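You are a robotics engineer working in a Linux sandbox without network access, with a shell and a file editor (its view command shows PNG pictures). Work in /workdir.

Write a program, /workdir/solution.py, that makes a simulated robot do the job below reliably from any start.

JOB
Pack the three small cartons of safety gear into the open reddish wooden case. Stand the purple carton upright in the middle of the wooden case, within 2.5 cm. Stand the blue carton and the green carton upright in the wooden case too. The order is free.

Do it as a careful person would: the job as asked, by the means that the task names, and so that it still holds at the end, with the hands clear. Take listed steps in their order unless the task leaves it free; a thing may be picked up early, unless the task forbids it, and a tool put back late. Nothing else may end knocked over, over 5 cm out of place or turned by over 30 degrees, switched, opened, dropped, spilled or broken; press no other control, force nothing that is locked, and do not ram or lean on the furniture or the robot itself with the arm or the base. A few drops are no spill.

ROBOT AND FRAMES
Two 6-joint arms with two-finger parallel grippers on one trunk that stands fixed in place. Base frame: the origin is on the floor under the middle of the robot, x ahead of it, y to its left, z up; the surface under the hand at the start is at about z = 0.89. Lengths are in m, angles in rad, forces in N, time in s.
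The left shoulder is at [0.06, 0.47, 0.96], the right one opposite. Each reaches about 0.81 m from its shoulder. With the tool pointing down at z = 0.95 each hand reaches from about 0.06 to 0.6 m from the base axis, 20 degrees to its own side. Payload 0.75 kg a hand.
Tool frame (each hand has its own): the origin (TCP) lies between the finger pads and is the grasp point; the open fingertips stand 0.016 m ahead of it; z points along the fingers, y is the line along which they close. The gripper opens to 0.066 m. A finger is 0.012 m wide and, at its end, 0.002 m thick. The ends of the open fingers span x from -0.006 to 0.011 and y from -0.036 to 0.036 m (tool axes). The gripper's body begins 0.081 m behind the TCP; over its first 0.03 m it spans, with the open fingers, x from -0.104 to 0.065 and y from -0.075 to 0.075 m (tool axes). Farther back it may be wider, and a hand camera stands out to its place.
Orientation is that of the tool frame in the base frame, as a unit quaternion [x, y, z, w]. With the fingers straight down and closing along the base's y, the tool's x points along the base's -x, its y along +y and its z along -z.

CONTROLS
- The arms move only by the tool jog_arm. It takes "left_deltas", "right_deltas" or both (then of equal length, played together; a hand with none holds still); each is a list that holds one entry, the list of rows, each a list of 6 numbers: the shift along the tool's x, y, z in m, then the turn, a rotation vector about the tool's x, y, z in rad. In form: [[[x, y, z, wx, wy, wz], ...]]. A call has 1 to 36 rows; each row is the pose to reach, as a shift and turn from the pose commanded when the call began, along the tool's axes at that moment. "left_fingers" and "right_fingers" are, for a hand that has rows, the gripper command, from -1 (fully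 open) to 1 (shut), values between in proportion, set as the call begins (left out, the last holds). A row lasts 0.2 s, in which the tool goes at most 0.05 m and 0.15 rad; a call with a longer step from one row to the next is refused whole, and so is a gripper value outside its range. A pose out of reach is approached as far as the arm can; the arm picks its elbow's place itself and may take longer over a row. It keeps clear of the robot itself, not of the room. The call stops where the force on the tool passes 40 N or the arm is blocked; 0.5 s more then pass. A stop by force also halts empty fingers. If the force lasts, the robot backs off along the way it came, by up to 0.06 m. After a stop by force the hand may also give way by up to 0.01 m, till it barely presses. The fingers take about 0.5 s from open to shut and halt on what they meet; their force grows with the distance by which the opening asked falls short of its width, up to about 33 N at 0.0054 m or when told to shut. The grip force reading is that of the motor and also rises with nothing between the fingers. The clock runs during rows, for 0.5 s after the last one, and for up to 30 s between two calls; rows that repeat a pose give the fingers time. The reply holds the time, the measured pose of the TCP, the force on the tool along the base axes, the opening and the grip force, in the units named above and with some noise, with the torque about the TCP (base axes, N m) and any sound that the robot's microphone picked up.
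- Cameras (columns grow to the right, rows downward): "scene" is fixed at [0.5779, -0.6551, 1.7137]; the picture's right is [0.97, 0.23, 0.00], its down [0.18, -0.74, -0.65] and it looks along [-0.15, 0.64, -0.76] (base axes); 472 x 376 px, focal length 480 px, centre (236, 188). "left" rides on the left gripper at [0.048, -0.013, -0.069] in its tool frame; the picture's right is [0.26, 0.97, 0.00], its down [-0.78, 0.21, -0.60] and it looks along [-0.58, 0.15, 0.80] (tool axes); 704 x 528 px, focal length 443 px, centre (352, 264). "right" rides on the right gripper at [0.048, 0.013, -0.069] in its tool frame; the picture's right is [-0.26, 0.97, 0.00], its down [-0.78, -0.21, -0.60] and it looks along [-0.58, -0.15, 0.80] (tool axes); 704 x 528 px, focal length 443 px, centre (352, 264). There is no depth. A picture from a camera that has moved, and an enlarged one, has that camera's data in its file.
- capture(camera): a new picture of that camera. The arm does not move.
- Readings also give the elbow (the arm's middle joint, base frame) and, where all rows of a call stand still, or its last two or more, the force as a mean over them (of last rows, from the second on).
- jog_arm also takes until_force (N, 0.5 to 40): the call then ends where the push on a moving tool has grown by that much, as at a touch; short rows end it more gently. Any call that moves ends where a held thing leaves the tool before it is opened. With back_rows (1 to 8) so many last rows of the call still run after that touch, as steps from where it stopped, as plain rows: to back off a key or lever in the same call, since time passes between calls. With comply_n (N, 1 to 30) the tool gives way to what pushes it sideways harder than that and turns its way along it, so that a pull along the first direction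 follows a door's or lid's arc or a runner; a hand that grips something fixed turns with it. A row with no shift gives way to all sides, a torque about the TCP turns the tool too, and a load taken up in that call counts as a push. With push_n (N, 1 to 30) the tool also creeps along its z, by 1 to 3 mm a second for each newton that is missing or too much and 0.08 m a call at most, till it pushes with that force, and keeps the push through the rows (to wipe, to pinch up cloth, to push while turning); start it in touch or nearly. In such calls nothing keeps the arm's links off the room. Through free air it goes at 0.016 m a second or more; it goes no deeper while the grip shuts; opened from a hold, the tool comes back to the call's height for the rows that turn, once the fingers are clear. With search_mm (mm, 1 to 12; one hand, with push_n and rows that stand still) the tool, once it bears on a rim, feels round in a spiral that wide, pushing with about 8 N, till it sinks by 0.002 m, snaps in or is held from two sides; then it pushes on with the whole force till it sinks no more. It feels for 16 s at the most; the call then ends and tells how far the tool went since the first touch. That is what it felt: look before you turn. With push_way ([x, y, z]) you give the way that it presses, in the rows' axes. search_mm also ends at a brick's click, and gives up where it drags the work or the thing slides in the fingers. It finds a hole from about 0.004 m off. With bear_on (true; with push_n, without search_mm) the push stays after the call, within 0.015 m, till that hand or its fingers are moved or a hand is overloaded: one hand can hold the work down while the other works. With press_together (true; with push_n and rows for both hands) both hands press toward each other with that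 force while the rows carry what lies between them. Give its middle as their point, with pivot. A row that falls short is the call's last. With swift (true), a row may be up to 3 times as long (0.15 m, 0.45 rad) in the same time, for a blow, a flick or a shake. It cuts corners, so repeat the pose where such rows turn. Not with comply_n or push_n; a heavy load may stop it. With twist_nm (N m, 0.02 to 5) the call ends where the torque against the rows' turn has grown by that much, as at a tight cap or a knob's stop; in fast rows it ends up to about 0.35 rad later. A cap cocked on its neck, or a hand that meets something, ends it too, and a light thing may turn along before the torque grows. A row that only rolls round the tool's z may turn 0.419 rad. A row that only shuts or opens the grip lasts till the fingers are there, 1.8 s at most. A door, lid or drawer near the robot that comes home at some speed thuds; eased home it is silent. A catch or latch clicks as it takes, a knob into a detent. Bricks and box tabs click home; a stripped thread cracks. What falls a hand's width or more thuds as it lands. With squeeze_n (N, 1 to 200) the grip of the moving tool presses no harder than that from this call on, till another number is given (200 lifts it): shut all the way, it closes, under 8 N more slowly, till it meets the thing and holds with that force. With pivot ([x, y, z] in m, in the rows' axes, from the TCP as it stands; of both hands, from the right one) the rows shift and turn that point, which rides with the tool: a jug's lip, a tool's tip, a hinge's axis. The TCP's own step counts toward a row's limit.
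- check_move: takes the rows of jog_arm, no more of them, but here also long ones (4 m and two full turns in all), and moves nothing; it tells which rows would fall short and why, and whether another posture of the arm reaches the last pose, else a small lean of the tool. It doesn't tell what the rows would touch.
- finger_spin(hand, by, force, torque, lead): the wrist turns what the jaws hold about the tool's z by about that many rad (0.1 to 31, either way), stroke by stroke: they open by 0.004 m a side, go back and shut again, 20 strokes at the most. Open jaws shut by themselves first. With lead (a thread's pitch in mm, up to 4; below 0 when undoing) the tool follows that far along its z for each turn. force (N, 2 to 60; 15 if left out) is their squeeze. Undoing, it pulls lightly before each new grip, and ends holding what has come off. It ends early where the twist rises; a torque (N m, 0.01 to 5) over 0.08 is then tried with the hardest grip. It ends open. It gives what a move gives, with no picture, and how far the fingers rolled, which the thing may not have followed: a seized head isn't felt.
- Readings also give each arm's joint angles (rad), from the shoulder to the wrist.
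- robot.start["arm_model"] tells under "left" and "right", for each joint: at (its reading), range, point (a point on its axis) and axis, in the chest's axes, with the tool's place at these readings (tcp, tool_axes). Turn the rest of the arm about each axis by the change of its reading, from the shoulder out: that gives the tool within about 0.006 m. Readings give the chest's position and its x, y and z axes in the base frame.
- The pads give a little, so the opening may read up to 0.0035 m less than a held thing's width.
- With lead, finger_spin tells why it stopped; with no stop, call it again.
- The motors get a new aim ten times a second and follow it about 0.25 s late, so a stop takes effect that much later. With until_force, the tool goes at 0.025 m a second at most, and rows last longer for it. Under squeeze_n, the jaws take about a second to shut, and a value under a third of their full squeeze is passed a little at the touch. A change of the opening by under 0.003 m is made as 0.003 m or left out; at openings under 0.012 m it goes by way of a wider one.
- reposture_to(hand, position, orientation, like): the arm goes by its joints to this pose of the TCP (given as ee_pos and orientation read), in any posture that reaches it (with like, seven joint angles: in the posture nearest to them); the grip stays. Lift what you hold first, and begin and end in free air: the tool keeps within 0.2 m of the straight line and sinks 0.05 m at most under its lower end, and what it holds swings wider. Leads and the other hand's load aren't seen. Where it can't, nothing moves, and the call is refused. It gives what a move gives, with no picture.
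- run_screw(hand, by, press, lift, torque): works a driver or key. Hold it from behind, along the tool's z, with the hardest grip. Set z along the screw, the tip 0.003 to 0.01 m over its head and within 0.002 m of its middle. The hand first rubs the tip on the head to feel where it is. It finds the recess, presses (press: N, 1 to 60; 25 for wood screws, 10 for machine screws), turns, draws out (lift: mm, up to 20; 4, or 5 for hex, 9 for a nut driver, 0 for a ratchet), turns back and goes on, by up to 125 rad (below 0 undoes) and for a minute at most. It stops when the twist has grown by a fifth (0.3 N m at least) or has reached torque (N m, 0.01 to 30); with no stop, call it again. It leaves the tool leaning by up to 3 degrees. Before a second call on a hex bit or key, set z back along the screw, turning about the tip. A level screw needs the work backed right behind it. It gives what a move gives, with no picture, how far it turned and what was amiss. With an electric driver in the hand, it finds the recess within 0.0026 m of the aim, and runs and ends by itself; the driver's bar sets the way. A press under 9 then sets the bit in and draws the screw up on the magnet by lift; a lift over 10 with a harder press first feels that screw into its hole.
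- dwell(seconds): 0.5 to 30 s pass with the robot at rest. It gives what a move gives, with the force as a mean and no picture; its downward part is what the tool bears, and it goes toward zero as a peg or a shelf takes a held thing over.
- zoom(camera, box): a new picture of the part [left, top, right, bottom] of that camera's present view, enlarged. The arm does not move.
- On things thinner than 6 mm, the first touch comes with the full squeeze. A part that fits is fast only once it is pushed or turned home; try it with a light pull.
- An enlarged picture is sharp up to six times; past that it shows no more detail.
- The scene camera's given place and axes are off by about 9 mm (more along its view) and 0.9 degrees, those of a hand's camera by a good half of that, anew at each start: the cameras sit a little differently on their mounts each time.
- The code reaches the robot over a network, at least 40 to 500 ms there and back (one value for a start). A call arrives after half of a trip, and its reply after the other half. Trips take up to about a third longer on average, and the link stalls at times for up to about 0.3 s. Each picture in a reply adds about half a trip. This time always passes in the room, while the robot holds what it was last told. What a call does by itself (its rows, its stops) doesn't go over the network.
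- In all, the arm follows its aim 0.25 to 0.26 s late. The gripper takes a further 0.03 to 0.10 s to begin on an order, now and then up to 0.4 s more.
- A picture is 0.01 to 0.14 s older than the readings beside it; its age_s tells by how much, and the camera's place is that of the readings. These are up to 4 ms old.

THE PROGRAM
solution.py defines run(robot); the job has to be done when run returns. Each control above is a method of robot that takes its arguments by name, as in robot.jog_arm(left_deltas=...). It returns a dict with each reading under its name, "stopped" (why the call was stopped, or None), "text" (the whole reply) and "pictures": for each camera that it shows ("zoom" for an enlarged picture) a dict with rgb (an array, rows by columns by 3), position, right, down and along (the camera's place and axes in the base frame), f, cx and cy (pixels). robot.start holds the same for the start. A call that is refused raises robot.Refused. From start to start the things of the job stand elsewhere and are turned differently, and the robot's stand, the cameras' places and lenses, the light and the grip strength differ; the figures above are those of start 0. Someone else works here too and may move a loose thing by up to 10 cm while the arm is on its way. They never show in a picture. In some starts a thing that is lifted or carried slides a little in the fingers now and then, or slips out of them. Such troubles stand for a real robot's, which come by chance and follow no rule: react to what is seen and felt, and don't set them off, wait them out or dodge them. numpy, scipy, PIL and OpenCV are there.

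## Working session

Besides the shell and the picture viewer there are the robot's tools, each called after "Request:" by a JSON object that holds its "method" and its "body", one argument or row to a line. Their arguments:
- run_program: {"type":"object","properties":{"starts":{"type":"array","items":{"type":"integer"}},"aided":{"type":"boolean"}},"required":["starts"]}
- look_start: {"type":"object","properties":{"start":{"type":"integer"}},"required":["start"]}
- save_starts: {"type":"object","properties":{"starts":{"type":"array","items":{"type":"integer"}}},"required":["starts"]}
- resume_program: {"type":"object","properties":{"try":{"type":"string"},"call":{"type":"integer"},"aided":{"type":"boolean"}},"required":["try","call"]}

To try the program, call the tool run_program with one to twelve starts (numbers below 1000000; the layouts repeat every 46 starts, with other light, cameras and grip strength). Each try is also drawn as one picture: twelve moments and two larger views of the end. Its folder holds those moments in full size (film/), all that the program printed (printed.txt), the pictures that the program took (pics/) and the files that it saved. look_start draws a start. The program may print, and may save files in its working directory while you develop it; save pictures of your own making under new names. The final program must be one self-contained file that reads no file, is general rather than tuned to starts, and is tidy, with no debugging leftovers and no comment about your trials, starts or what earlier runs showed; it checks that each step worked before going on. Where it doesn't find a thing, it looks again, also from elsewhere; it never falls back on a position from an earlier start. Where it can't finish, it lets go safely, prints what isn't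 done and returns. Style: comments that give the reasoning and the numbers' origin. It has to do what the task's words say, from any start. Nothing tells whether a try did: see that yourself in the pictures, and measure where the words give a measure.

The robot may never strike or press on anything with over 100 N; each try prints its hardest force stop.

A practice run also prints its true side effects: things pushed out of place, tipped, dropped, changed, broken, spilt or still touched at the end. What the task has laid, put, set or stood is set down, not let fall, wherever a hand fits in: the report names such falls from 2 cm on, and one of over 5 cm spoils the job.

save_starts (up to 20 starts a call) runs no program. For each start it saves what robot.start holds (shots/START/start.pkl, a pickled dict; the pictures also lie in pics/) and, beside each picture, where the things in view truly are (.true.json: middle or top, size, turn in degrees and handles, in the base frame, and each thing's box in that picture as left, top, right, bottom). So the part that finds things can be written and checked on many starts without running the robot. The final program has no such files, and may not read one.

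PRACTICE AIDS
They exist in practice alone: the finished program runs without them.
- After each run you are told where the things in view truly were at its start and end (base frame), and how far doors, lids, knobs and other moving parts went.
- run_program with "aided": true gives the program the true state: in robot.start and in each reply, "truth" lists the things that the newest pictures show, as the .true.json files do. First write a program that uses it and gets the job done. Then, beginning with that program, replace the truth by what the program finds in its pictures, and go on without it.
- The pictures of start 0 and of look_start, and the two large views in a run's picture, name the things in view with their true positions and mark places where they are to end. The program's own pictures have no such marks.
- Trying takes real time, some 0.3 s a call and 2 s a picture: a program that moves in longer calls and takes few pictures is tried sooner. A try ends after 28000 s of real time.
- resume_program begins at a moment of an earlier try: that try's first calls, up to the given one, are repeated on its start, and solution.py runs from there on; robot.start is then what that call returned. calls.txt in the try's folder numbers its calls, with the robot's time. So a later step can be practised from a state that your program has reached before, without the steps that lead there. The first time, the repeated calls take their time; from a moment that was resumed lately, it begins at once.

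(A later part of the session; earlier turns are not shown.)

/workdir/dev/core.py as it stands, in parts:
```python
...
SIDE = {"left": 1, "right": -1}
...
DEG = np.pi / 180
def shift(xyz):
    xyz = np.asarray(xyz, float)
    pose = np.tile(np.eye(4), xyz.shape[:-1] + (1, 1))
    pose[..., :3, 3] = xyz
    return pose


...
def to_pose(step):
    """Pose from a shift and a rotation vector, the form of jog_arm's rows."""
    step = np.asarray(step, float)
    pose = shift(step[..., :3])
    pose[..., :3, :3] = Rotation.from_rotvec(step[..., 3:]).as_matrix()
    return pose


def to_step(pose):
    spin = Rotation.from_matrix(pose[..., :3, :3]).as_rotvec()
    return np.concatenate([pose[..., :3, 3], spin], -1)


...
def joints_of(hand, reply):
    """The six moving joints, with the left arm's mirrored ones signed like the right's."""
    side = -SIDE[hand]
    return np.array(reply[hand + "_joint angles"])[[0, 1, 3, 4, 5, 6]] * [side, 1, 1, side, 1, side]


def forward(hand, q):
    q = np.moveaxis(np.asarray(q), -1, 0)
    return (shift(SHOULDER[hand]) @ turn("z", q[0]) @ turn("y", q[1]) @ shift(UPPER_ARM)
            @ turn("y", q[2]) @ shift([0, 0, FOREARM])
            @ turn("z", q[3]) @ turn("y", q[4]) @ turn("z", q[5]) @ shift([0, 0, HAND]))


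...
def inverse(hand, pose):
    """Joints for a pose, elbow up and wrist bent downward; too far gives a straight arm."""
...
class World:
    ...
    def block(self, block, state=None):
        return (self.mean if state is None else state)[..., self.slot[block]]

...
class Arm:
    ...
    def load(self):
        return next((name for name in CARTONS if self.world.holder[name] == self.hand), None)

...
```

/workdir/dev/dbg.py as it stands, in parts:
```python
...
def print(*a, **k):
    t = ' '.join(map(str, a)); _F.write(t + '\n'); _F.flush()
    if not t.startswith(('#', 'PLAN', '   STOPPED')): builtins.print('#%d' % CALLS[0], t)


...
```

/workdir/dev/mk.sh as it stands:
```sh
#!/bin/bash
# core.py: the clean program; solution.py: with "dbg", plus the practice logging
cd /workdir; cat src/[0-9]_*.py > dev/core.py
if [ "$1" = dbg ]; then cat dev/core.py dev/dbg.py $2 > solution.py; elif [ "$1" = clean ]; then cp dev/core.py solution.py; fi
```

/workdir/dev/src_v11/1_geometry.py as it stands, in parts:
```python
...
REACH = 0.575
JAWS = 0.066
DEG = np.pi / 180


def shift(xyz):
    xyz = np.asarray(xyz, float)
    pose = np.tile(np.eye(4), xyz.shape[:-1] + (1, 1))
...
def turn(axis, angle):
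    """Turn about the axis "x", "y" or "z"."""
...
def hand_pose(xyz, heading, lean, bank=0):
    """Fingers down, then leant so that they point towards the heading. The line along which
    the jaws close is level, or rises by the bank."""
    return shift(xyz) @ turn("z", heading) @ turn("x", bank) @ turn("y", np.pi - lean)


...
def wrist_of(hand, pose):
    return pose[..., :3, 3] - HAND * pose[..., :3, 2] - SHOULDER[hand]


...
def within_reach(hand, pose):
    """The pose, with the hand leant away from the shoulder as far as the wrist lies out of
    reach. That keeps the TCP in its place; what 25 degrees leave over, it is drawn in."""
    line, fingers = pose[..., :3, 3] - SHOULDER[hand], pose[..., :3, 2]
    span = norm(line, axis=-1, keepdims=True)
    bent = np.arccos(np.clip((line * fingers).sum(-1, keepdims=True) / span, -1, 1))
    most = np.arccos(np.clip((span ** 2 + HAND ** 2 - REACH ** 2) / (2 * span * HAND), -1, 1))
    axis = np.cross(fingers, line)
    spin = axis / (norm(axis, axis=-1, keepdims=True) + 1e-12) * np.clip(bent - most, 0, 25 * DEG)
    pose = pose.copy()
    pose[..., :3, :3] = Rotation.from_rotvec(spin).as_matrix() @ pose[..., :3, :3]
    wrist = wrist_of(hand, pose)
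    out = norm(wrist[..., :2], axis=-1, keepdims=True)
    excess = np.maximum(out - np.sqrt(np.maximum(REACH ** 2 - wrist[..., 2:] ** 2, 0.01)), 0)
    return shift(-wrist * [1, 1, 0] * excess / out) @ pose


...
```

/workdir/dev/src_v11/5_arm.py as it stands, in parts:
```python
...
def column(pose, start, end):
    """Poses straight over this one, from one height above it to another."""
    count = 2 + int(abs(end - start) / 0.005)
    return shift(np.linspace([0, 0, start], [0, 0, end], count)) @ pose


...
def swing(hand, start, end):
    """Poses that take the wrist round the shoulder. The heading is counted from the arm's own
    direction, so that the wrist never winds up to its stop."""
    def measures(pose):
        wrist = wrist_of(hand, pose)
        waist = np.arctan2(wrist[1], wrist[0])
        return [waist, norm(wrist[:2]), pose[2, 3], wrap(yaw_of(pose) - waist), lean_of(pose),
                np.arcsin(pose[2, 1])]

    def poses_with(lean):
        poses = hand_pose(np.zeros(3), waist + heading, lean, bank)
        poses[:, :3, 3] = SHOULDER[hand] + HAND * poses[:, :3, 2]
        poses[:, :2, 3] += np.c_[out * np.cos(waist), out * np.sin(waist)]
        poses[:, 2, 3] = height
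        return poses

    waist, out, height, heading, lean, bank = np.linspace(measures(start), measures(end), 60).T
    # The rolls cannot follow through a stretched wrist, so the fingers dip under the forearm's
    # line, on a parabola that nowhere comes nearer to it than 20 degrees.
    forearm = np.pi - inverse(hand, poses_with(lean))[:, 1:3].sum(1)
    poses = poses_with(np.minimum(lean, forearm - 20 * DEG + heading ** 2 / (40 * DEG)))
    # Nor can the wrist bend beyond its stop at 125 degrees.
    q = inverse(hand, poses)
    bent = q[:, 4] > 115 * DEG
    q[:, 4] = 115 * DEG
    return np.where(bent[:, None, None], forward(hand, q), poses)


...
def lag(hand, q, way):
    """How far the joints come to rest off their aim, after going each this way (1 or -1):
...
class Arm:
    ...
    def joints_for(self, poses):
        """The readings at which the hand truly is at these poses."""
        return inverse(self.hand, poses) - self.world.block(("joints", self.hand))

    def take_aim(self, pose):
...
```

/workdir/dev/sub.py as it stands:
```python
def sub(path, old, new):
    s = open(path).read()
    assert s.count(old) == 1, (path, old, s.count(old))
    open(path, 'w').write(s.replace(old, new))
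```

View /workdir/dev/a.png

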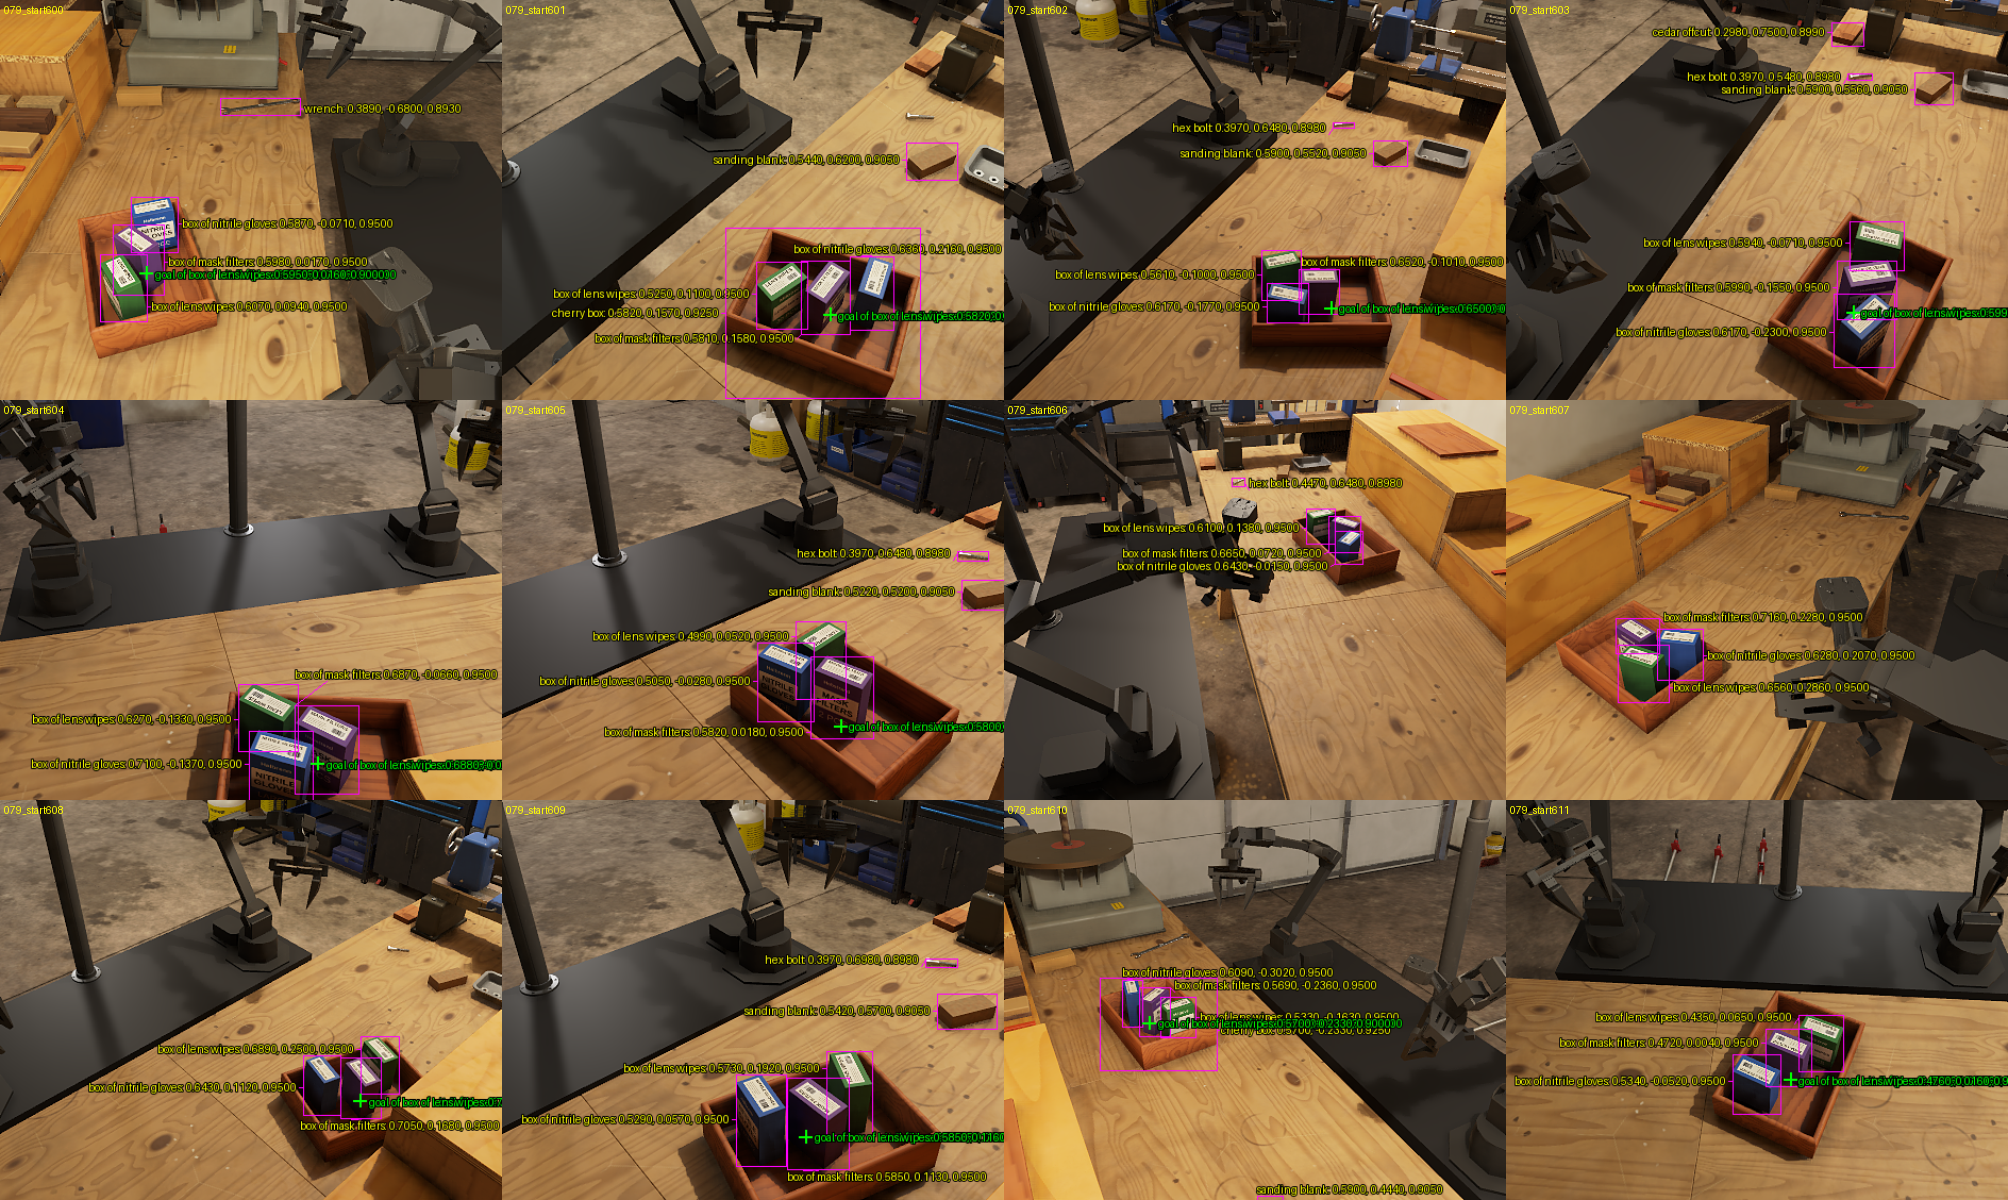

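View /workdir/runs/079_start611/film.png

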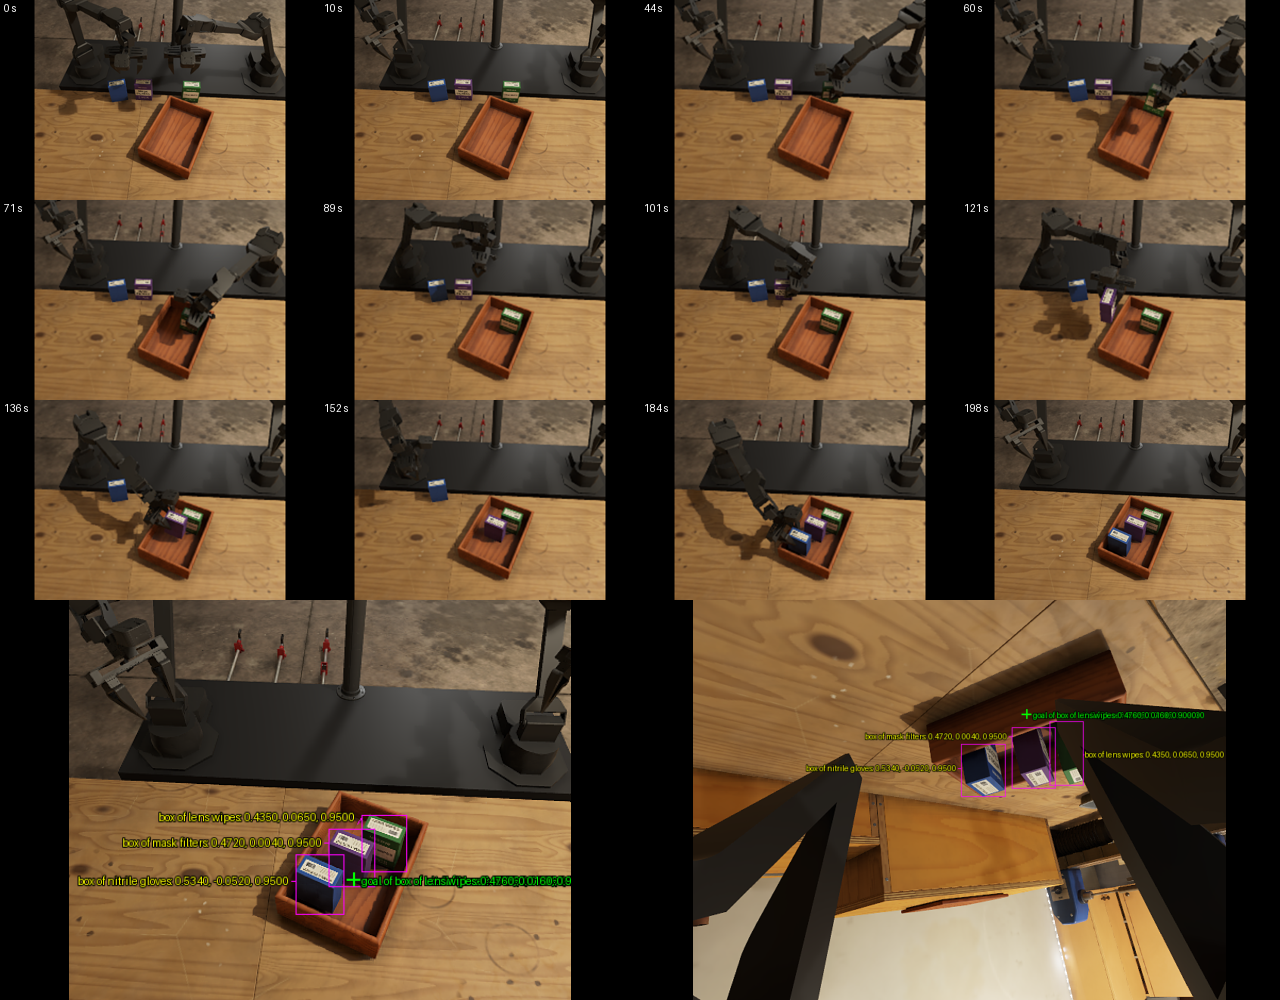

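```bash
cd /workdir && bash dev/mk.sh dbg
```

```text
(no output)
```

Request:
{"method": "run_program", "body": {
  "starts": [611,601,605]
}}

```text
start 611: the program ran to its end; ended at 254 s after 173 calls; force stops 0; side effects: none; picture: runs/080_start611/film.png
truly, at the start (base frame, m): box of mask filters middle [0.269, -0.14, 0.94], turned 90.0 degrees; cherry box top [0.476, 0.016, 0.9], turned -112.0 degrees; box of nitrile gloves middle [0.282, -0.254, 0.94], turned -74.0 degrees; box of lens wipes middle [0.27, 0.07, 0.94], turned 90.0 degrees; cherry box middle [0.476, 0.016, 0.925], turned -112.0 degrees
truly, at the end (base frame, m): box of mask filters middle [0.472, 0.003, 0.95], turned -113.0 degrees; cherry box top [0.476, 0.016, 0.9], turned -112.0 degrees; box of nitrile gloves middle [0.533, -0.05, 0.95], turned -113.0 degrees; box of lens wipes middle [0.434, 0.068, 0.95], turned 68.0 degrees
#25 The green carton has slid by 0.034 m; it is set down to be taken anew.
#90 Trying anew: the right arm was unable to reach a pose
#91 Trying anew: the right arm was unable to reach a pose
#92 Trying anew: the right arm was unable to reach a pose
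#93 Trying anew: the right arm was unable to reach a pose
#94 Trying anew: the right arm was unable to reach a pose
#95 Trying anew: the right arm was unable to reach a pose
#96 Trying anew: the right arm was unable to reach a pose
#97 Trying anew: the right arm was unable to reach a pose
#98 Trying anew: the right arm was unable to reach a pose
#99 Trying anew: the right arm was unable to reach a pose
#100 Trying anew: the right arm was unable to reach a pose
#110 Trying anew: the way to the purple carton's spot is not as planned
#173 All cartons are packed.

start 601: the program ran to its end; ended at 286 s after 198 calls; force stops 0; side effects: none; picture: runs/080_start601/film.png
truly, at the start (base frame, m): box of mask filters middle [0.376, 0.022, 0.94], turned 90.0 degrees; cherry box top [0.582, 0.157, 0.9], turned 108.0 degrees; box of nitrile gloves middle [0.335, -0.126, 0.94], turned -43.0 degrees; box of lens wipes middle [0.326, 0.164, 0.94], turned 86.0 degrees; cherry box middle [0.582, 0.157, 0.925], turned 108.0 degrees
truly, at the end (base frame, m): box of mask filters middle [0.581, 0.158, 0.95], turned 169.0 degrees; cherry box top [0.582, 0.157, 0.9], turned 108.0 degrees; box of nitrile gloves middle [0.54, 0.099, 0.95], turned 2.0 degrees; box of lens wipes middle [0.647, 0.211, 0.95], turned 124.0 degrees; sanding blank middle [0.544, 0.62, 0.905], turned 70.0 degrees; cherry box middle [0.582, 0.157, 0.925], turned 108.0 degrees
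#25 The green carton has slid by 0.042 m; it is set down to be taken anew.
#85 The purple carton has slid by 0.037 m; it is set down to be taken anew.
#149 The blue carton has slid by 0.030 m; it is set down to be taken anew.
#190 Trying anew: the left arm was unable to reach a pose
#198 All cartons are packed.

start 605: the program ran to its end; ended at 197 s after 125 calls; force stops 0; side effects: none; picture: runs/080_start605/film.png
truly, at the start (base frame, m): box of mask filters middle [0.361, -0.006, 0.94], turned 90.0 degrees; cherry box top [0.58, 0.019, 0.9], turned 95.0 degrees; box of nitrile gloves middle [0.297, -0.196, 0.94], turned 59.0 degrees; box of lens wipes middle [0.291, 0.099, 0.94], turned -8.0 degrees; cherry box middle [0.58, 0.019, 0.925], turned 95.0 degrees
truly, at the end (base frame, m): box of mask filters middle [0.582, 0.016, 0.95], turned 36.0 degrees; cherry box top [0.58, 0.019, 0.9], turned 95.0 degrees; box of nitrile gloves middle [0.504, -0.027, 0.95], turned 34.0 degrees; box of lens wipes middle [0.509, 0.054, 0.95], turned -54.0 degrees; sanding blank middle [0.522, 0.52, 0.905], turned 70.0 degrees; hex bolt middle [0.397, 0.648, 0.898], turned 40.0 degrees
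#125 All cartons are packed.
```

```bash
cd /workdir && awk '/^#(7[5-9]|8[0-9]|9[0-9]|10[0-9]|11[0-2]) /||/^PLAN/' runs/080_start611/trace.txt | cut -c1-220; python - <<'EOF'
import sys,pickle;sys.path.insert(0,'dev')
from core import *
np.set_printoptions(precision=1,suppress=True,linewidth=200)
for run,ks,h in (('080_start611',range(84,104),'right'),('080_start601',range(185,194),'left')):
    L=pickle.load(open(f'runs/{run}/log.pkl','rb'))
    print([ (np.array(j['range'])/DEG).round(0).tolist() for j in L[0][2]['arm_model'][h]['joints']] if 'joints' in L[0][2]['arm_model'][h] else L[0][2]['arm_model'][h].keys())
    for k in ks:
        n,a,r=L[k]
        if h+'_joint angles' in r and n in('jog_arm','reposture_to'):
            print(k,n,joints_of(h,r)/DEG,np.array(r[h+'_ee_pos'])*1e3,[l for l in r['text'].split('\n') if 'reach' in l][:1])
EOF
```

```text
PLAN green left lean 15 d52 b-0 to (30,80) cost 0.2/1.6 18.3s
PLAN green left lean 15 d52 b-0 to (30,80) cost 0.3/1.6 18.6s
PLAN green left lean 15 d59 b3 to (30,60) cost 0.0/0.4 5.3s
PLAN purple right lean 30 d52 b15 to (-0,-0) cost 0.7/5.7 3.2s
#75 look scene: C<481,14,924> P<272,-140,940> B<284,-255,940> G<439,66,950>  cal lr 0.2s
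#76 look right: c<481,13,924> P<272,-141,940> B<284,-255,940> g<439,66,950>  cal lr 0.2s
#77   r t140 n60 to [ 282 -111 1044] miss [-1.4 -1.5 -4.7] 0.9deg F[1 0 4] open 66.1 q4 117
#78 look scene: C<481,13,924> P<272,-141,940> B<284,-255,940> G<439,66,950>  cal lr 0.2s
#79 look right: c<481,13,924> P<272,-141,940> B<284,-256,940> g<439,65,950>  cal lr 0.2s
#80   r t142 n1 to [ 272 -126 1040] miss [-3.  -3.9 10.5] 1.1deg F[ 2  3 -5] open 66.1 q4 120
#81   r t143 n1 to [ 272 -126 1040] miss [-0.7  4.3  2.7] 1.1deg F[ -9 -18  -7] open 66.1 q4 120
#82   r t144 n1 to [ 272 -126 1040] miss [2.1 3.2 1.5] 0.6deg F[ 1  4 -5] open 66.1 q4 120
#83   r t144 n1 to [ 272 -126 1040] miss [1.3 1.  0.4] 0.4deg F[10 21  5] open 66.1 q4 120
#84   r t146 n4 to [ 272 -126 1025] miss [-0.1 -1.5  0.3] 0.3deg F[10 22  4] open 66.1 q4 117 nl
#85 look right: c<481,13,924> P<272,-142,940> B<284,-256,940> g<439,65,950>  cal lr 0.2s
#86   r t147 fingers 66 -> 66.1 force 0.0
#87   r t150 n19 to [ 272 -127  938] miss [ 0.1 -2.1 -2.1] 0.6deg F[3 1 5] open 66.1 q4 102 nl
#88 look right: c<481,13,924> P<272,-142,940> B<284,-256,940> g<439,65,950>  cal lr 0.2s
#89   r t153 fingers 0 -> 38.3 force 17.5
#101 look left: C<481,13,924> p*[-13,55,l30]<270,-146,1078> b<284,-256,940> G<439,65,950>  cal lr 0.1s
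#102 look right: c<481,13,924> P*[-16,55,l31]<269,-148,1078> b<284,-256,940> g<439,65,950>  cal lr 0.2s
#103 look scene: C<481,13,924> P*[-16,54,l34]<270,-148,1075> B<284,-256,940> G<439,65,950>  cal lr 0.2s
PLAN purple right lean 34 d54 b16 to (-0,-0) cost 0.0/5.9 1.7s
#107   r t180 n60 to [ 478   -3 1079] miss [ 2.2 -0.3 -3.7] 0.5deg F[0 2 4] open 38.3 q4 64
#108 look left: C<481,13,924> P*[-18,48,l43]<484,14,1073> b<284,-256,940> G<439,65,950>  cal lr 0.2s
#109 look scene: C<481,13,924> P*[-17,48,l43]<484,13,1073> B<284,-256,940> G<439,65,950>  cal lr 0.2s
#110 look right: c<481,13,924> P*[-18,49,l43]<484,14,1073> b<284,-256,940> G<440,65,950>  cal lr 0.2s
#111 look left: C<481,13,924> P*[-18,49,l43]<484,14,1073> b<284,-256,940> G<440,65,950>  cal lr 0.2s
#112 look right: c<481,13,924> P*[-18,49,l43]<485,14,1073> b<284,-256,940> G<440,65,950>  cal lr 0.2s
PLAN purple right lean 43 d49 b18 to (-13,-0) cost 0.0/2.2 1.7s
PLAN blue right lean 40 d33 b15 to (-30,-70) cost 0.0/3.2 1.5s
PLAN blue right lean 40 d37 b15 to (-40,-80) cost 0.0/4.0 1.4s
PLAN none
PLAN none
dict_keys(['at', 'range', 'point', 'axis', 'slides', 'tcp', 'tool_axes'])
84 jog_arm [ 63.9  27.5  62.7 -11.5 117.  153.5] [ 268.  -126.3 1023.4] []
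86 jog_arm [ 63.9  27.5  62.8 -11.5 116.9 153.5] [ 267.8 -126.4 1023.5] []
87 jog_arm [ 63.9  30.3  75.4 -10.4 102.3 156.5] [ 266.9 -127.6  934.7] []
89 jog_arm [ 64.   30.4  75.5 -10.3 102.2 157. ] [ 266.1 -127.3  932.9] []
90 jog_arm [ 64.   28.3  54.  -12.7 125.4 151. ] [ 266.5 -127.2 1063.1] ['right hand out of reach, approached as far as the arm can: row 9 (row 9: joint 5 at its end (1 is at the shoulder); short by 0.012 m and 0.0 rad)']
91 jog_arm [ 64.   28.3  54.  -12.9 125.6 150.8] [ 266.6 -128.  1063.7] ['right hand out of reach, approached as far as the arm can: row 1 (row 1: joint 5 at its end (1 is at the shoulder); short by 0.012 m and 0.0 rad)']
92 jog_arm [ 64.   28.4  53.9 -12.9 125.7 150.6] [ 267.1 -128.3 1063.8] ['right hand out of reach, approached as far as the arm can: row 1 (row 1: joint 5 at its end (1 is at the shoulder); short by 0.014 m and 0.0 rad)']
93 jog_arm [ 64.   28.3  53.9 -13.1 125.7 150.6] [ 267.7 -128.5 1063.8] ['right hand out of reach, approached as far as the arm can: row 1 (row 1: joint 5 at its end (1 is at the shoulder); short by 0.013 m and 0.0 rad)']
94 jog_arm [ 64.   28.3  54.  -13.1 125.7 150.6] [ 267.7 -128.6 1063.7] ['right hand out of reach, approached as far as the arm can: row 1 (row 1: joint 5 at its end (1 is at the shoulder); short by 0.014 m and 0.0 rad)']
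95 jog_arm [ 64.   28.3  54.  -13.1 125.7 150.6] [ 267.6 -128.7 1063.8] ['right hand out of reach, approached as far as the arm can: row 1 (row 1: joint 5 at its end (1 is at the shoulder); short by 0.014 m and 0.0 rad)']
96 jog_arm [ 64.   28.3  54.  -13.1 125.7 150.1] [ 267.7 -128.8 1063.7] ['right hand out of reach, approached as far as the arm can: row 1 (row 1: joint 5 at its end (1 is at the shoulder); short by 0.014 m and 0.0 rad)']
97 jog_arm [ 64.   28.3  54.1 -13.2 125.6 150.1] [ 268.  -129.  1063.8] ['right hand out of reach, approached as far as the arm can: row 1 (row 1: joint 5 at its end (1 is at the shoulder); short by 0.014 m and 0.0 rad)']
98 jog_arm [ 64.   27.9  54.1 -13.2 125.7 150.1] [ 267.4 -129.9 1066.2] ['right hand out of reach, approached as far as the arm can: row 1 (row 1: joint 5 at its end (1 is at the shoulder); short by 0.013 m and 0.0 rad)']
99 jog_arm [ 64.   27.8  54.2 -13.2 125.7 150.1] [ 267.5 -129.9 1066.8] ['right hand out of reach, approached as far as the arm can: row 1 (row 1: joint 5 at its end (1 is at the shoulder); short by 0.011 m and 0.0 rad)']
100 jog_arm [ 64.   27.3  54.2 -13.2 125.7 150.1] [ 266.9 -131.  1070.4] ['right hand out of reach, approached as far as the arm can: row 1 (row 1: joint 5 at its end (1 is at the shoulder); short by 0.01 m and 0.0 rad)']
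dict_keys(['at', 'range', 'point', 'axis', 'slides', 'tcp', 'tool_axes'])
185 jog_arm [-49.5  30.8  72.   38.7  52.6 -67.5] [517.2  87.1 972.7] []
186 jog_arm [-49.5  31.1  73.4  39.5  51.3 -68.9] [516.6  87.9 963.2] []
187 jog_arm [-49.5  31.1  73.9  40.5  50.4 -69.6] [518.2  87.4 962.2] []
188 jog_arm [-49.6  31.2  74.1  41.2  50.  -70.5] [518.9  86.9 962.2] []
189 jog_arm [-49.6  31.1  74.1  41.1  50.1 -70.4] [518.6  87.  962.3] []
190 jog_arm [-49.6  31.1  74.1  40.9  50.2 -70.2] [518.2  87.1 962.6] ["left hand out of reach, approached as far as the arm can: row 1 (row 1: the arm can't take that pose from this posture; short by 0.0 m and 0.052 rad)"]
191 jog_arm [-49.3  25.6  69.2  37.6  57.9 -63.1] [ 514.7  100.2 1037.3] []
192 jog_arm [-49.2  23.1  72.6  38.6  57.1 -64.6] [ 508.8  109.6 1042.1] []
193 reposture_to [-49.2  22.9  72.1  38.2  57.6 -64. ] [ 508.3  110.2 1045.9] []
```

```bash
cd /workdir && awk '/^#(18[0-9]|19[0-9]) /' runs/080_start601/trace.txt | cut -c1-220; grep PLAN runs/080_start601/trace.txt; grep -l "unable to reach" runs/0[5-9]*/printed.txt | xargs grep -c "unable to reach"
```

```text
#180 look right: C<575,164,924> p<574,165,950> b*[-15,42,l40]?<531,102,975> g<639,219,950>  cal lr 0.2s
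#181 look scene: C<575,164,924> P<574,165,950> B*[-13,42,l42]<529,102,974> G<639,219,950>  cal lr 0.2s
#182 look left: c<575,165,924> P<574,165,950> B*[-15,42,l41]<531,102,975> g<639,219,950>  cal lr 0.2s
#183   l t268 n1 to [516 106 983] miss [ 0.1 -3.5  0.6] 0.9deg F[ 16 -19   1] open 38.4 q4 54
#184   l t269 n1 to [516 106 983] miss [-0.7 -1.6  1.1] 0.6deg F[ 15 -15  -2] open 38.4 q4 54
#185   l t270 n4 to [516 106 970] miss [ 1.5 -0.7 -2.7] 0.3deg F[ 1 -4  6] open 38.4 q4 53 nl
#186   l t271 n1 to [516 106 960] miss [ 1.1  0.  -2.3] 0.2deg F[ 1 -3  8] open 38.4 q4 51 nl
#187   l t272 n1 to [516 106 953] miss [ 2.6 -0.1  3.8] 1.0deg F[ 1 -4 11] open 38.4 q4 50 nl
#188   l t273 n1 to [516 106 946] miss [ 3.2 -1.  10.1] 1.4deg F[ 2 -6 15] open 38.4 q4 50 nl
#189   l t274 n1 to [516 106 954] miss [ 2.9 -1.   2.9] 1.4deg F[ 6 -7  8] open 38.8 q4 50 nl
#191   l t277 n19 to [ 519  105 1042] miss [ -4.3  12.5 -11.7] 0.9deg F[ 1 -1 -8] open 60.5 q4 58
#192   l t278 n4 to [ 515  118 1042] miss [-5.6  9.7 -6.9] 0.9deg F[ 14 -19   3] open 60.5 q4 57
#194   l t283 n60 to [ 280  380 1150] miss [2.  1.3 0.5] 0.8deg F[10 -2  8] open 60.5 q4 81
#195   l t284 fingers 66 -> 66.0 force 0.1
#196 look left: C<575,164,924> P<574,165,950> B<534,106,950> G<639,219,950>  cal lr 0.4s
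#197 look right: C<575,164,924> p<574,165,950> B<534,106,950> G<639,219,950>  cal lr 0.2s
#198 look scene: C<575,164,924> P<574,165,950> B<534,106,950> G<639,219,950>  cal lr 0.2s
PLAN green left lean 40 d46 b-0 to (30,-80) cost 0.1/1.7 13.9s
PLAN green left lean 40 d46 b-0 to (30,-80) cost 0.1/1.6 12.3s
PLAN green left lean 39 d47 b1 to (30,-80) cost 0.0/1.5 5.7s
PLAN purple left lean 30 d52 b-0 to (-0,0) cost 0.1/0.3 2.1s
PLAN purple left lean 30 d52 b-0 to (-0,0) cost 0.1/0.3 2.1s
PLAN purple left lean 31 d51 b-0 to (-0,0) cost 0.0/0.2 1.2s
PLAN blue left lean 40 d40 b15 to (-40,60) cost 0.0/1.5 1.1s
PLAN blue left lean 40 d40 b15 to (-40,60) cost 0.0/1.5 1.0s
PLAN blue left lean 40 d42 b15 to (-40,60) cost 0.0/1.9 1.0s
PLAN none
runs/079_start611/printed.txt:8
runs/080_start601/printed.txt:1
runs/080_start611/printed.txt:11
```

```bash
cd /workdir && python - <<'EOF'
import sys,pickle;sys.path.insert(0,'dev')
from core import *
np.set_printoptions(precision=1,suppress=True,linewidth=200)
L=pickle.load(open('runs/080_start601/log.pkl','rb'));h='left'
for hh in SIDE: print(hh,(np.array(L[0][2]['arm_model'][hh]['range'])/DEG).round(1).tolist())
A=None
for k,(n,a,r) in enumerate(L):
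    if n=='reposture_to' and a['hand']==h:
        A=shift(a['position']);A[:3,:3]=Rotation.from_quat(a['orientation']).as_matrix();B=A.copy()
    elif n=='jog_arm' and h+'_deltas' in a:
        rows=to_pose(np.array(a[h+'_deltas'][0]));A=A@rows[-1];B=B@rows[-1]
    else: continue
    q=joints_of(h,r);R=forward(h,q)
    if k>=170 and k<195: print(k,n[:3],'read-aim joints',(q-inverse(h,A))/DEG,'ang %.3f'%norm(to_step(inv(A)@R)[3:]),'| if reset',(q-inverse(h,B))/DEG, 'reach' in r['text'])
    if 'out of reach' in r['text']: B=R.copy();print(r['text'])
EOF
```

```text
left [[-175.0, 175.0], [-104.0, 70.0], [0.0, 0.0], [2.0, 178.0], [-175.0, 175.0], [-105.0, 126.0], [-175.0, 175.0]]
right [[-175.0, 175.0], [-104.0, 70.0], [0.0, 0.0], [2.0, 178.0], [-175.0, 175.0], [-105.0, 126.0], [-175.0, 175.0]]
170 jog read-aim joints [ 0.1  0.6  0.2 -0.4  0.2  0.3] ang 0.019 | if reset [ 0.1  0.6  0.2 -0.4  0.2  0.3] False
171 jog read-aim joints [-0.3  3.6 -0.6 -0.3  1.2  0.2] ang 0.071 | if reset [-0.3  3.6 -0.6 -0.3  1.2  0.2] False
175 jog read-aim joints [-0.2  3.   0.1 -0.4 -0.1  0.3] ang 0.055 | if reset [-0.2  3.   0.1 -0.4 -0.1  0.3] False
179 jog read-aim joints [-0.1  0.4 -0.2 -0.5  0.6  0.6] ang 0.017 | if reset [-0.1  0.4 -0.2 -0.5  0.6  0.6] False
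183 jog read-aim joints [ 0.1  3.1  0.1 -0.7  0.3  0.1] ang 0.061 | if reset [ 0.1  3.1  0.1 -0.7  0.3  0.1] False
184 jog read-aim joints [-0.   2.9  0.4 -0.3 -0.6 -0. ] ang 0.049 | if reset [-0.   2.9  0.4 -0.3 -0.6 -0. ] False
185 jog read-aim joints [-0.1  0.4  0.2 -0.3  0.1  0.3] ang 0.015 | if reset [-0.1  0.4  0.2 -0.3  0.1  0.3] False
186 jog read-aim joints [-0.1  0.2  0.5 -0.2 -0.   0.1] ang 0.013 | if reset [-0.1  0.2  0.5 -0.2 -0.   0.1] False
187 jog read-aim joints [-0.1 -0.2  0.2  0.3 -0.   0.3] ang 0.011 | if reset [-0.1 -0.2  0.2  0.3 -0.   0.3] False
188 jog read-aim joints [-0.2 -0.4 -0.3  0.8  0.4  0.3] ang 0.018 | if reset [-0.2 -0.4 -0.3  0.8  0.4  0.3] False
189 jog read-aim joints [-0.2 -0.1 -0.   1.2 -1.4 -0.8] ang 0.033 | if reset [-0.2 -0.1 -0.   1.2 -1.4 -0.8] False
190 jog read-aim joints [-0.2 -0.1 -0.   1.1 -1.3 -0.6] ang 0.030 | if reset [-0.2 -0.1 -0.   1.1 -1.3 -0.6] True
t: 275.5
left_ee_pos: [0.5182, 0.0871, 0.9626]
left_orientation: [-0.006, 0.929, -0.017, 0.369]
left_ft_force: [-4.9, 5.8, -3.2]
left_mean force: [-4.77, 6.25, -2.21]
left_wrist_torque: [-0.14, -0.17, -0.21]
left_opening: 0.0605
left_grip_force: 0.0
left_joint angles: [0.866, 0.543, 0.0, 1.293, -0.714, 0.876, 1.225]
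left_elbow: [0.1939, 0.3132, 1.1862]
left hand out of reach, approached as far as the arm can: row 1 (row 1: the arm can't take that pose from this posture; short by 0.0 m and 0.052 rad)
right_ee_pos: [0.2807, -0.3811, 1.1506]
right_orientation: [-0.447, 0.843, 0.137, 0.267]
right_ft_force: [0.4, 1.4, 0.3]
right_mean force: [-0.16, -0.23, 0.18]
right_wrist_torque: [0.0, 0.03, 0.02]
right_opening: 0.066
right_grip_force: 0.0
right_joint angles: [-0.031, -0.649, 0.0, 1.953, 0.501, 1.487, -0.96]
right_elbow: [-0.0741, -0.466, 1.2349]
left joints allow a turn about the tool's z of: [4.189, -1.745]
chest position: [0.0001, 0.0001, 0.9599]
chest axes: [[1.0, 0.0, 0.0], [0.0, 1.0, 0.0], [0.0, 0.0, 1.0]]
191 jog read-aim joints [-0.2 -0.5  7.9  2.7 -6.1 -4.1] ang 0.021 | if reset [ 0.1  0.1  6.9  2.  -4.4 -3.5] False
192 jog read-aim joints [-0.4 -0.1  6.   2.4 -4.7 -3.6] ang 0.018 | if reset [-0.1  0.5  5.1  1.6 -3.  -3. ] False
193 rep read-aim joints [ 0.   1.4  1.   0.  -0.5 -0.3] ang 0.032 | if reset [ 0.   1.4  1.   0.  -0.5 -0.3] False
194 jog read-aim joints [-0.6  1.4 -0.3  0.8 -0.4 -0.5] ang 0.019 | if reset [-0.6  1.4 -0.3  0.8 -0.4 -0.5] False
```

```bash
cd /workdir && cat > /tmp/e.py <<'EOF'
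import sys; sys.path.insert(0,'dev')
from sub import sub
sub('src/1_geometry.py', '''JAWS = 0.066
DEG = np.pi / 180
''', '''JAWS = 0.066
DEG = np.pi / 180
# The joints' ranges in arm_model, less 2 degrees for the aim that makes up for their lag.
ENDS = np.array([[-173, -102, 4, -173, -103, -173], [173, 68, 176, 173, 124, 173]]) * DEG
BEND = ENDS[1, 4] - 6 * DEG     # the wrist's true bend, whose reading may be 6 degrees off
''')
sub('src/1_geometry.py', '''    """The pose, with the hand leant away from the shoulder as far as the wrist lies out of
    reach. That keeps the TCP in its place; what 25 degrees leave over, it is drawn in."""''',
'''    """The pose, with the hand leant away from the shoulder as far as the wrist lies out of
    reach or is bent too far. That keeps the TCP in its place; where 25 degrees of lean do not
    give the reach, it is drawn in."""''')
sub('src/1_geometry.py', '''    return shift(-wrist * [1, 1, 0] * excess / out) @ pose
''', '''    pose = shift(-wrist * [1, 1, 0] * excess / out) @ pose
    q = inverse(hand, pose)
    return pose @ turn("z", -q[..., 5]) @ turn("y", np.minimum(BEND - q[..., 4], 0)) @ turn("z", q[..., 5])
''')
sub('src/5_arm.py', '''    # Nor can the wrist bend beyond its stop at 125 degrees.
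    q = inverse(hand, poses)
    bent = q[:, 4] > 115 * DEG
    q[:, 4] = 115 * DEG
''', '''    # Where the wrist would bend too far, the fingers swing up and out, away from the things.
    q = inverse(hand, poses)
    bent = q[:, 4] > BEND
    q[:, 4] = BEND
''')
sub('src/5_arm.py', '''        """The readings at which the hand truly is at these poses."""
        return inverse(self.hand, poses) - self.world.block(("joints", self.hand))
''', '''        """The readings at which the hand truly is at these poses, as far as the joints go."""
        return np.clip(inverse(self.hand, poses) - self.world.block(("joints", self.hand)), *ENDS)
''')
EOF
python /tmp/e.py && bash dev/mk.sh dbg && python - <<'EOF'
import sys;sys.path.insert(0,'dev')
import core, final_v6 as old
from core import *
np.set_printoptions(precision=1,suppress=True,linewidth=200)
p=forward('right',np.array([64,30.4,75.5,-10.3,102.2,157])*DEG)
col=column(p,0,.2)[::4]
for a,b in zip(col,within_reach('right',col)): print('%.3f'%a[2,3],inverse('right',a)/DEG,inverse('right',b)/DEG,'tcp %.4f turn %.1f'%(norm((a-b)[:3,3]),norm(to_step(inv(a)@b)[3:])/DEG))
# unchanged where the wrist is not over-bent; never over the bound; single poses and empty stacks work
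rng=np.random.default_rng(0);n=20000
P=hand_pose(np.c_[rng.uniform(.2,.75,n),rng.uniform(-.4,.4,n),rng.uniform(.92,1.2,n)],rng.uniform(-np.pi,np.pi,n),rng.uniform(0,1.3,n))
for h in SIDE:
    A,B=old.within_reach(h,P),within_reach(h,P);qa,qb=inverse(h,A)[:,4],inverse(h,B)[:,4];ok=qa<=BEND
    print(h,'same',np.abs(A-B)[ok].max(),'share bent',(~ok).mean(),'bend after',np.percentile(qb[~ok]/DEG,[0,5,50,95,99,100]),'wrist',norm(wrist_of(h,B),axis=1).max(),norm(wrist_of(h,A),axis=1).max())
print(within_reach('left',P[0]).shape,within_reach('left',P[:0]).shape)
EOF
```

```text
0.933 [ 64.   30.4  75.5 -10.3 102.2 157. ] [ 64.   30.4  75.5 -10.3 102.2 157. ] tcp 0.0000 turn 0.0
0.953 [ 64.   29.4  73.4 -10.4 105.3 156.4] [ 64.   29.4  73.4 -10.4 105.3 156.4] tcp 0.0000 turn 0.0
0.972 [ 64.   28.6  70.9 -10.6 108.5 155.8] [ 64.   28.6  70.9 -10.6 108.5 155.8] tcp 0.0000 turn 0.0
0.992 [ 64.   28.   68.1 -10.9 111.8 155.1] [ 64.   28.   68.1 -10.9 111.8 155.1] tcp 0.0000 turn 0.0
1.011 [ 64.   27.7  64.9 -11.1 115.3 154.4] [ 64.   27.7  64.9 -11.1 115.3 154.4] tcp 0.0000 turn 0.0
1.031 [ 64.   27.6  61.3 -11.5 118.9 153.6] [ 64.   26.9  62.1 -11.5 117.9 153.7] tcp 0.0000 turn 0.9
1.050 [ 64.   27.9  57.2 -12.  122.7 152.7] [ 64.2  24.3  61.6 -11.8 117.2 153.1] tcp 0.0000 turn 4.7
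1.070 [ 64.   28.5  52.3 -12.6 126.8 151.6] [ 64.4  21.6  61.1 -12.2 116.2 152.5] tcp 0.0000 turn 8.8
1.089 [ 64.   29.7  46.5 -13.4 131.3 150.2] [ 64.8  19.2  60.4 -13.  115.2 151.9] tcp 0.0000 turn 12.9
1.109 [ 64.   31.7  39.3 -14.7 136.4 148.5] [ 65.4  17.7  58.6 -14.4 115.5 151. ] tcp 0.0000 turn 16.2
1.128 [ 64.   35.3  28.9 -16.9 143.  145.6] [ 66.1  16.5  56.3 -16.  115.9 149.9] tcp 0.0000 turn 19.4
left same 2.220446049250313e-16 share bent 0.11565 bend after [115.  115.2 117.2 122.4 128.4 144.1] wrist 0.5750000000000002 0.5750000000000002
right same 2.220446049250313e-16 share bent 0.117 bend after [115.  115.3 117.2 122.9 129.1 156.5] wrist 0.5750000000000003 0.5750000000000003
(4, 4) (0, 4, 4)
```

Request:
{"method": "run_program", "body": {
  "starts": [611,657]
}}

```text
start 611: the program ran to its end; ended at 190 s after 133 calls; force stops 0; side effects: none; picture: runs/081_start611/film.png
truly, at the start (base frame, m): box of mask filters middle [0.269, -0.14, 0.94], turned 90.0 degrees; cherry box top [0.476, 0.016, 0.9], turned -112.0 degrees; box of nitrile gloves middle [0.282, -0.254, 0.94], turned -74.0 degrees; box of lens wipes middle [0.27, 0.07, 0.94], turned 90.0 degrees; cherry box middle [0.476, 0.016, 0.925], turned -112.0 degrees
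truly, at the end (base frame, m): box of mask filters middle [0.477, 0.017, 0.95], turned -98.0 degrees; cherry box top [0.476, 0.016, 0.9], turned -112.0 degrees; box of nitrile gloves middle [0.525, -0.049, 0.95], turned -112.0 degrees; box of lens wipes middle [0.434, 0.067, 0.95], turned 68.0 degrees
#133 All cartons are packed.

start 657: the program ran to its end; ended at 165 s after 124 calls; force stops 0; side effects: none; picture: runs/081_start657/film.png
truly, at the start (base frame, m): box of mask filters middle [0.269, -0.14, 0.94], turned 90.0 degrees; cherry box top [0.476, 0.016, 0.9], turned -112.0 degrees; box of nitrile gloves middle [0.282, -0.254, 0.94], turned -74.0 degrees; box of lens wipes middle [0.27, 0.07, 0.94], turned 90.0 degrees; cherry box middle [0.476, 0.016, 0.925], turned -112.0 degrees
truly, at the end (base frame, m): box of mask filters middle [0.477, 0.017, 0.95], turned 53.0 degrees; box of nitrile gloves middle [0.562, 0.013, 0.95], turned -143.0 degrees; box of lens wipes middle [0.432, 0.067, 0.95], turned -172.0 degrees; sanding blank middle [0.45, 0.52, 0.905], turned 70.0 degrees
#124 All cartons are packed.
```

```bash
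cd /workdir && grep PLAN runs/081_start611/trace.txt; grep -E 'q4 1(1|2)[0-9]' -A3 runs/081_start611/trace.txt | cut -c1-170 | head -50; sed -n '/^# ---* the robot/,/^def shift/p' dev/core.py
```

```text
PLAN green left lean 15 d52 b-0 to (30,80) cost 0.2/1.6 16.6s
PLAN green left lean 15 d57 b2 to (30,60) cost 0.0/0.4 5.7s
PLAN purple right lean 30 d52 b15 to (-0,-0) cost 0.7/6.2 3.1s
PLAN purple right lean 30 d52 b16 to (-0,-0) cost 0.0/5.6 1.7s
PLAN blue right lean 30 d46 b15 to (-40,-70) cost 0.0/2.3 1.6s
PLAN blue right lean 30 d51 b14 to (-40,-70) cost 0.0/3.1 1.5s
PLAN none
PLAN none
#47   r t86 n60 to [ 273  -81 1070] miss [-0.1  2.6  1.5] 0.5deg F[-10 -20 -12] open 66.1 q4 111
#48   r t88 fingers 66 -> 66.1 force 0.1
#49 look scene: C<481,14,924> P<272,-140,940> B<283,-255,940> G<439,65,950>  cal lr 0.2s
#50 look right: c<481,13,924> P<272,-141,940> B<284,-255,940> g<439,64,950>  cal lr 0.1s
#51   r t90 n60 to [ 272 -126 1043] miss [0.1 2.6 0.7] 1.0deg F[1 2 3] open 66.1 q4 117
#52 look scene: C<481,13,924> P<272,-141,940> B<284,-255,940> G<439,64,950>  cal lr 0.2s
#53 look right: c<481,13,924> P<272,-141,940> B<284,-255,940> g<439,64,950>  cal lr 0.2s
#54   r t92 n5 to [ 272 -126 1025] miss [-1.5  0.1  0.4] 0.2deg F[1 1 6] open 66.1 q4 117 nl
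#55 look right: c<481,13,924> P<272,-141,940> B<284,-256,940> g<439,64,950>  cal lr 0.2s
#56   r t94 fingers 66 -> 66.1 force 0.1
#57   r t96 n19 to [ 272 -126  938] miss [-0.7 -0.5  2.2] 0.5deg F[1 3 5] open 66.1 q4 102 nl
--
#60   r t102 n30 to [ 271 -127 1081] miss [-1.3 -3.3  1.8] 0.3deg F[ 5 10  0] open 38.3 q4 115
#61 look left: C<481,13,924> p*[-15,52,l30]?<270,-145,1083> b<284,-256,940> G<439,64,950>  cal lr 0.2s
#62 look scene: C<481,13,924> P*[-15,53,l30]<270,-145,1083> B<284,-256,940> G<439,64,950>  cal lr 0.2s
#63 look right: c<481,13,924> P*[-16,52,l30]<269,-146,1082> b<284,-256,940> g<439,64,950>  cal lr 0.1s
# ----------------------------------------------------------------------------- the robot

SIDE = {"left": 1, "right": -1}
OTHER = {"left": "right", "right": "left"}
# Link measures: robot.start["arm_model"] with every joint turned back to zero.
SHOULDER = {hand: np.array([0.06, 0.47 * side, 0.96]) for hand, side in SIDE.items()}
UPPER_ARM = np.array([0.0596, 0.0, 0.3])
FOREARM = 0.3
HAND = 0.2
# The stretched arm puts the wrist 0.606 from the shoulder. The straighter the elbow, the more
# of the joints' friction is read as a force along the arm: up to 35 N with the wrist at 0.575,
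# and the 40 N that stop a move from 0.585 on.
REACH = 0.575
JAWS = 0.066
DEG = np.pi / 180
# The joints' ranges in arm_model, less 2 degrees for the aim that makes up for their lag.
ENDS = np.array([[-173, -102, 4, -173, -103, -173], [173, 68, 176, 173, 124, 173]]) * DEG
BEND = ENDS[1, 4] - 6 * DEG     # the wrist's true bend, whose reading may be 6 degrees off


def shift(xyz):
```

```bash
cd /workdir && bash dev/mk.sh clean && awk 'length>120{print FILENAME": "FNR": "length}' solution.py; cp solution.py dev/final_v7.py && rm -rf dev/src_v12 && cp -r src dev/src_v12 && md5sum solution.py
```

```text
3564b823b27bf6c6816e5266f3ce82a9  solution.py
```

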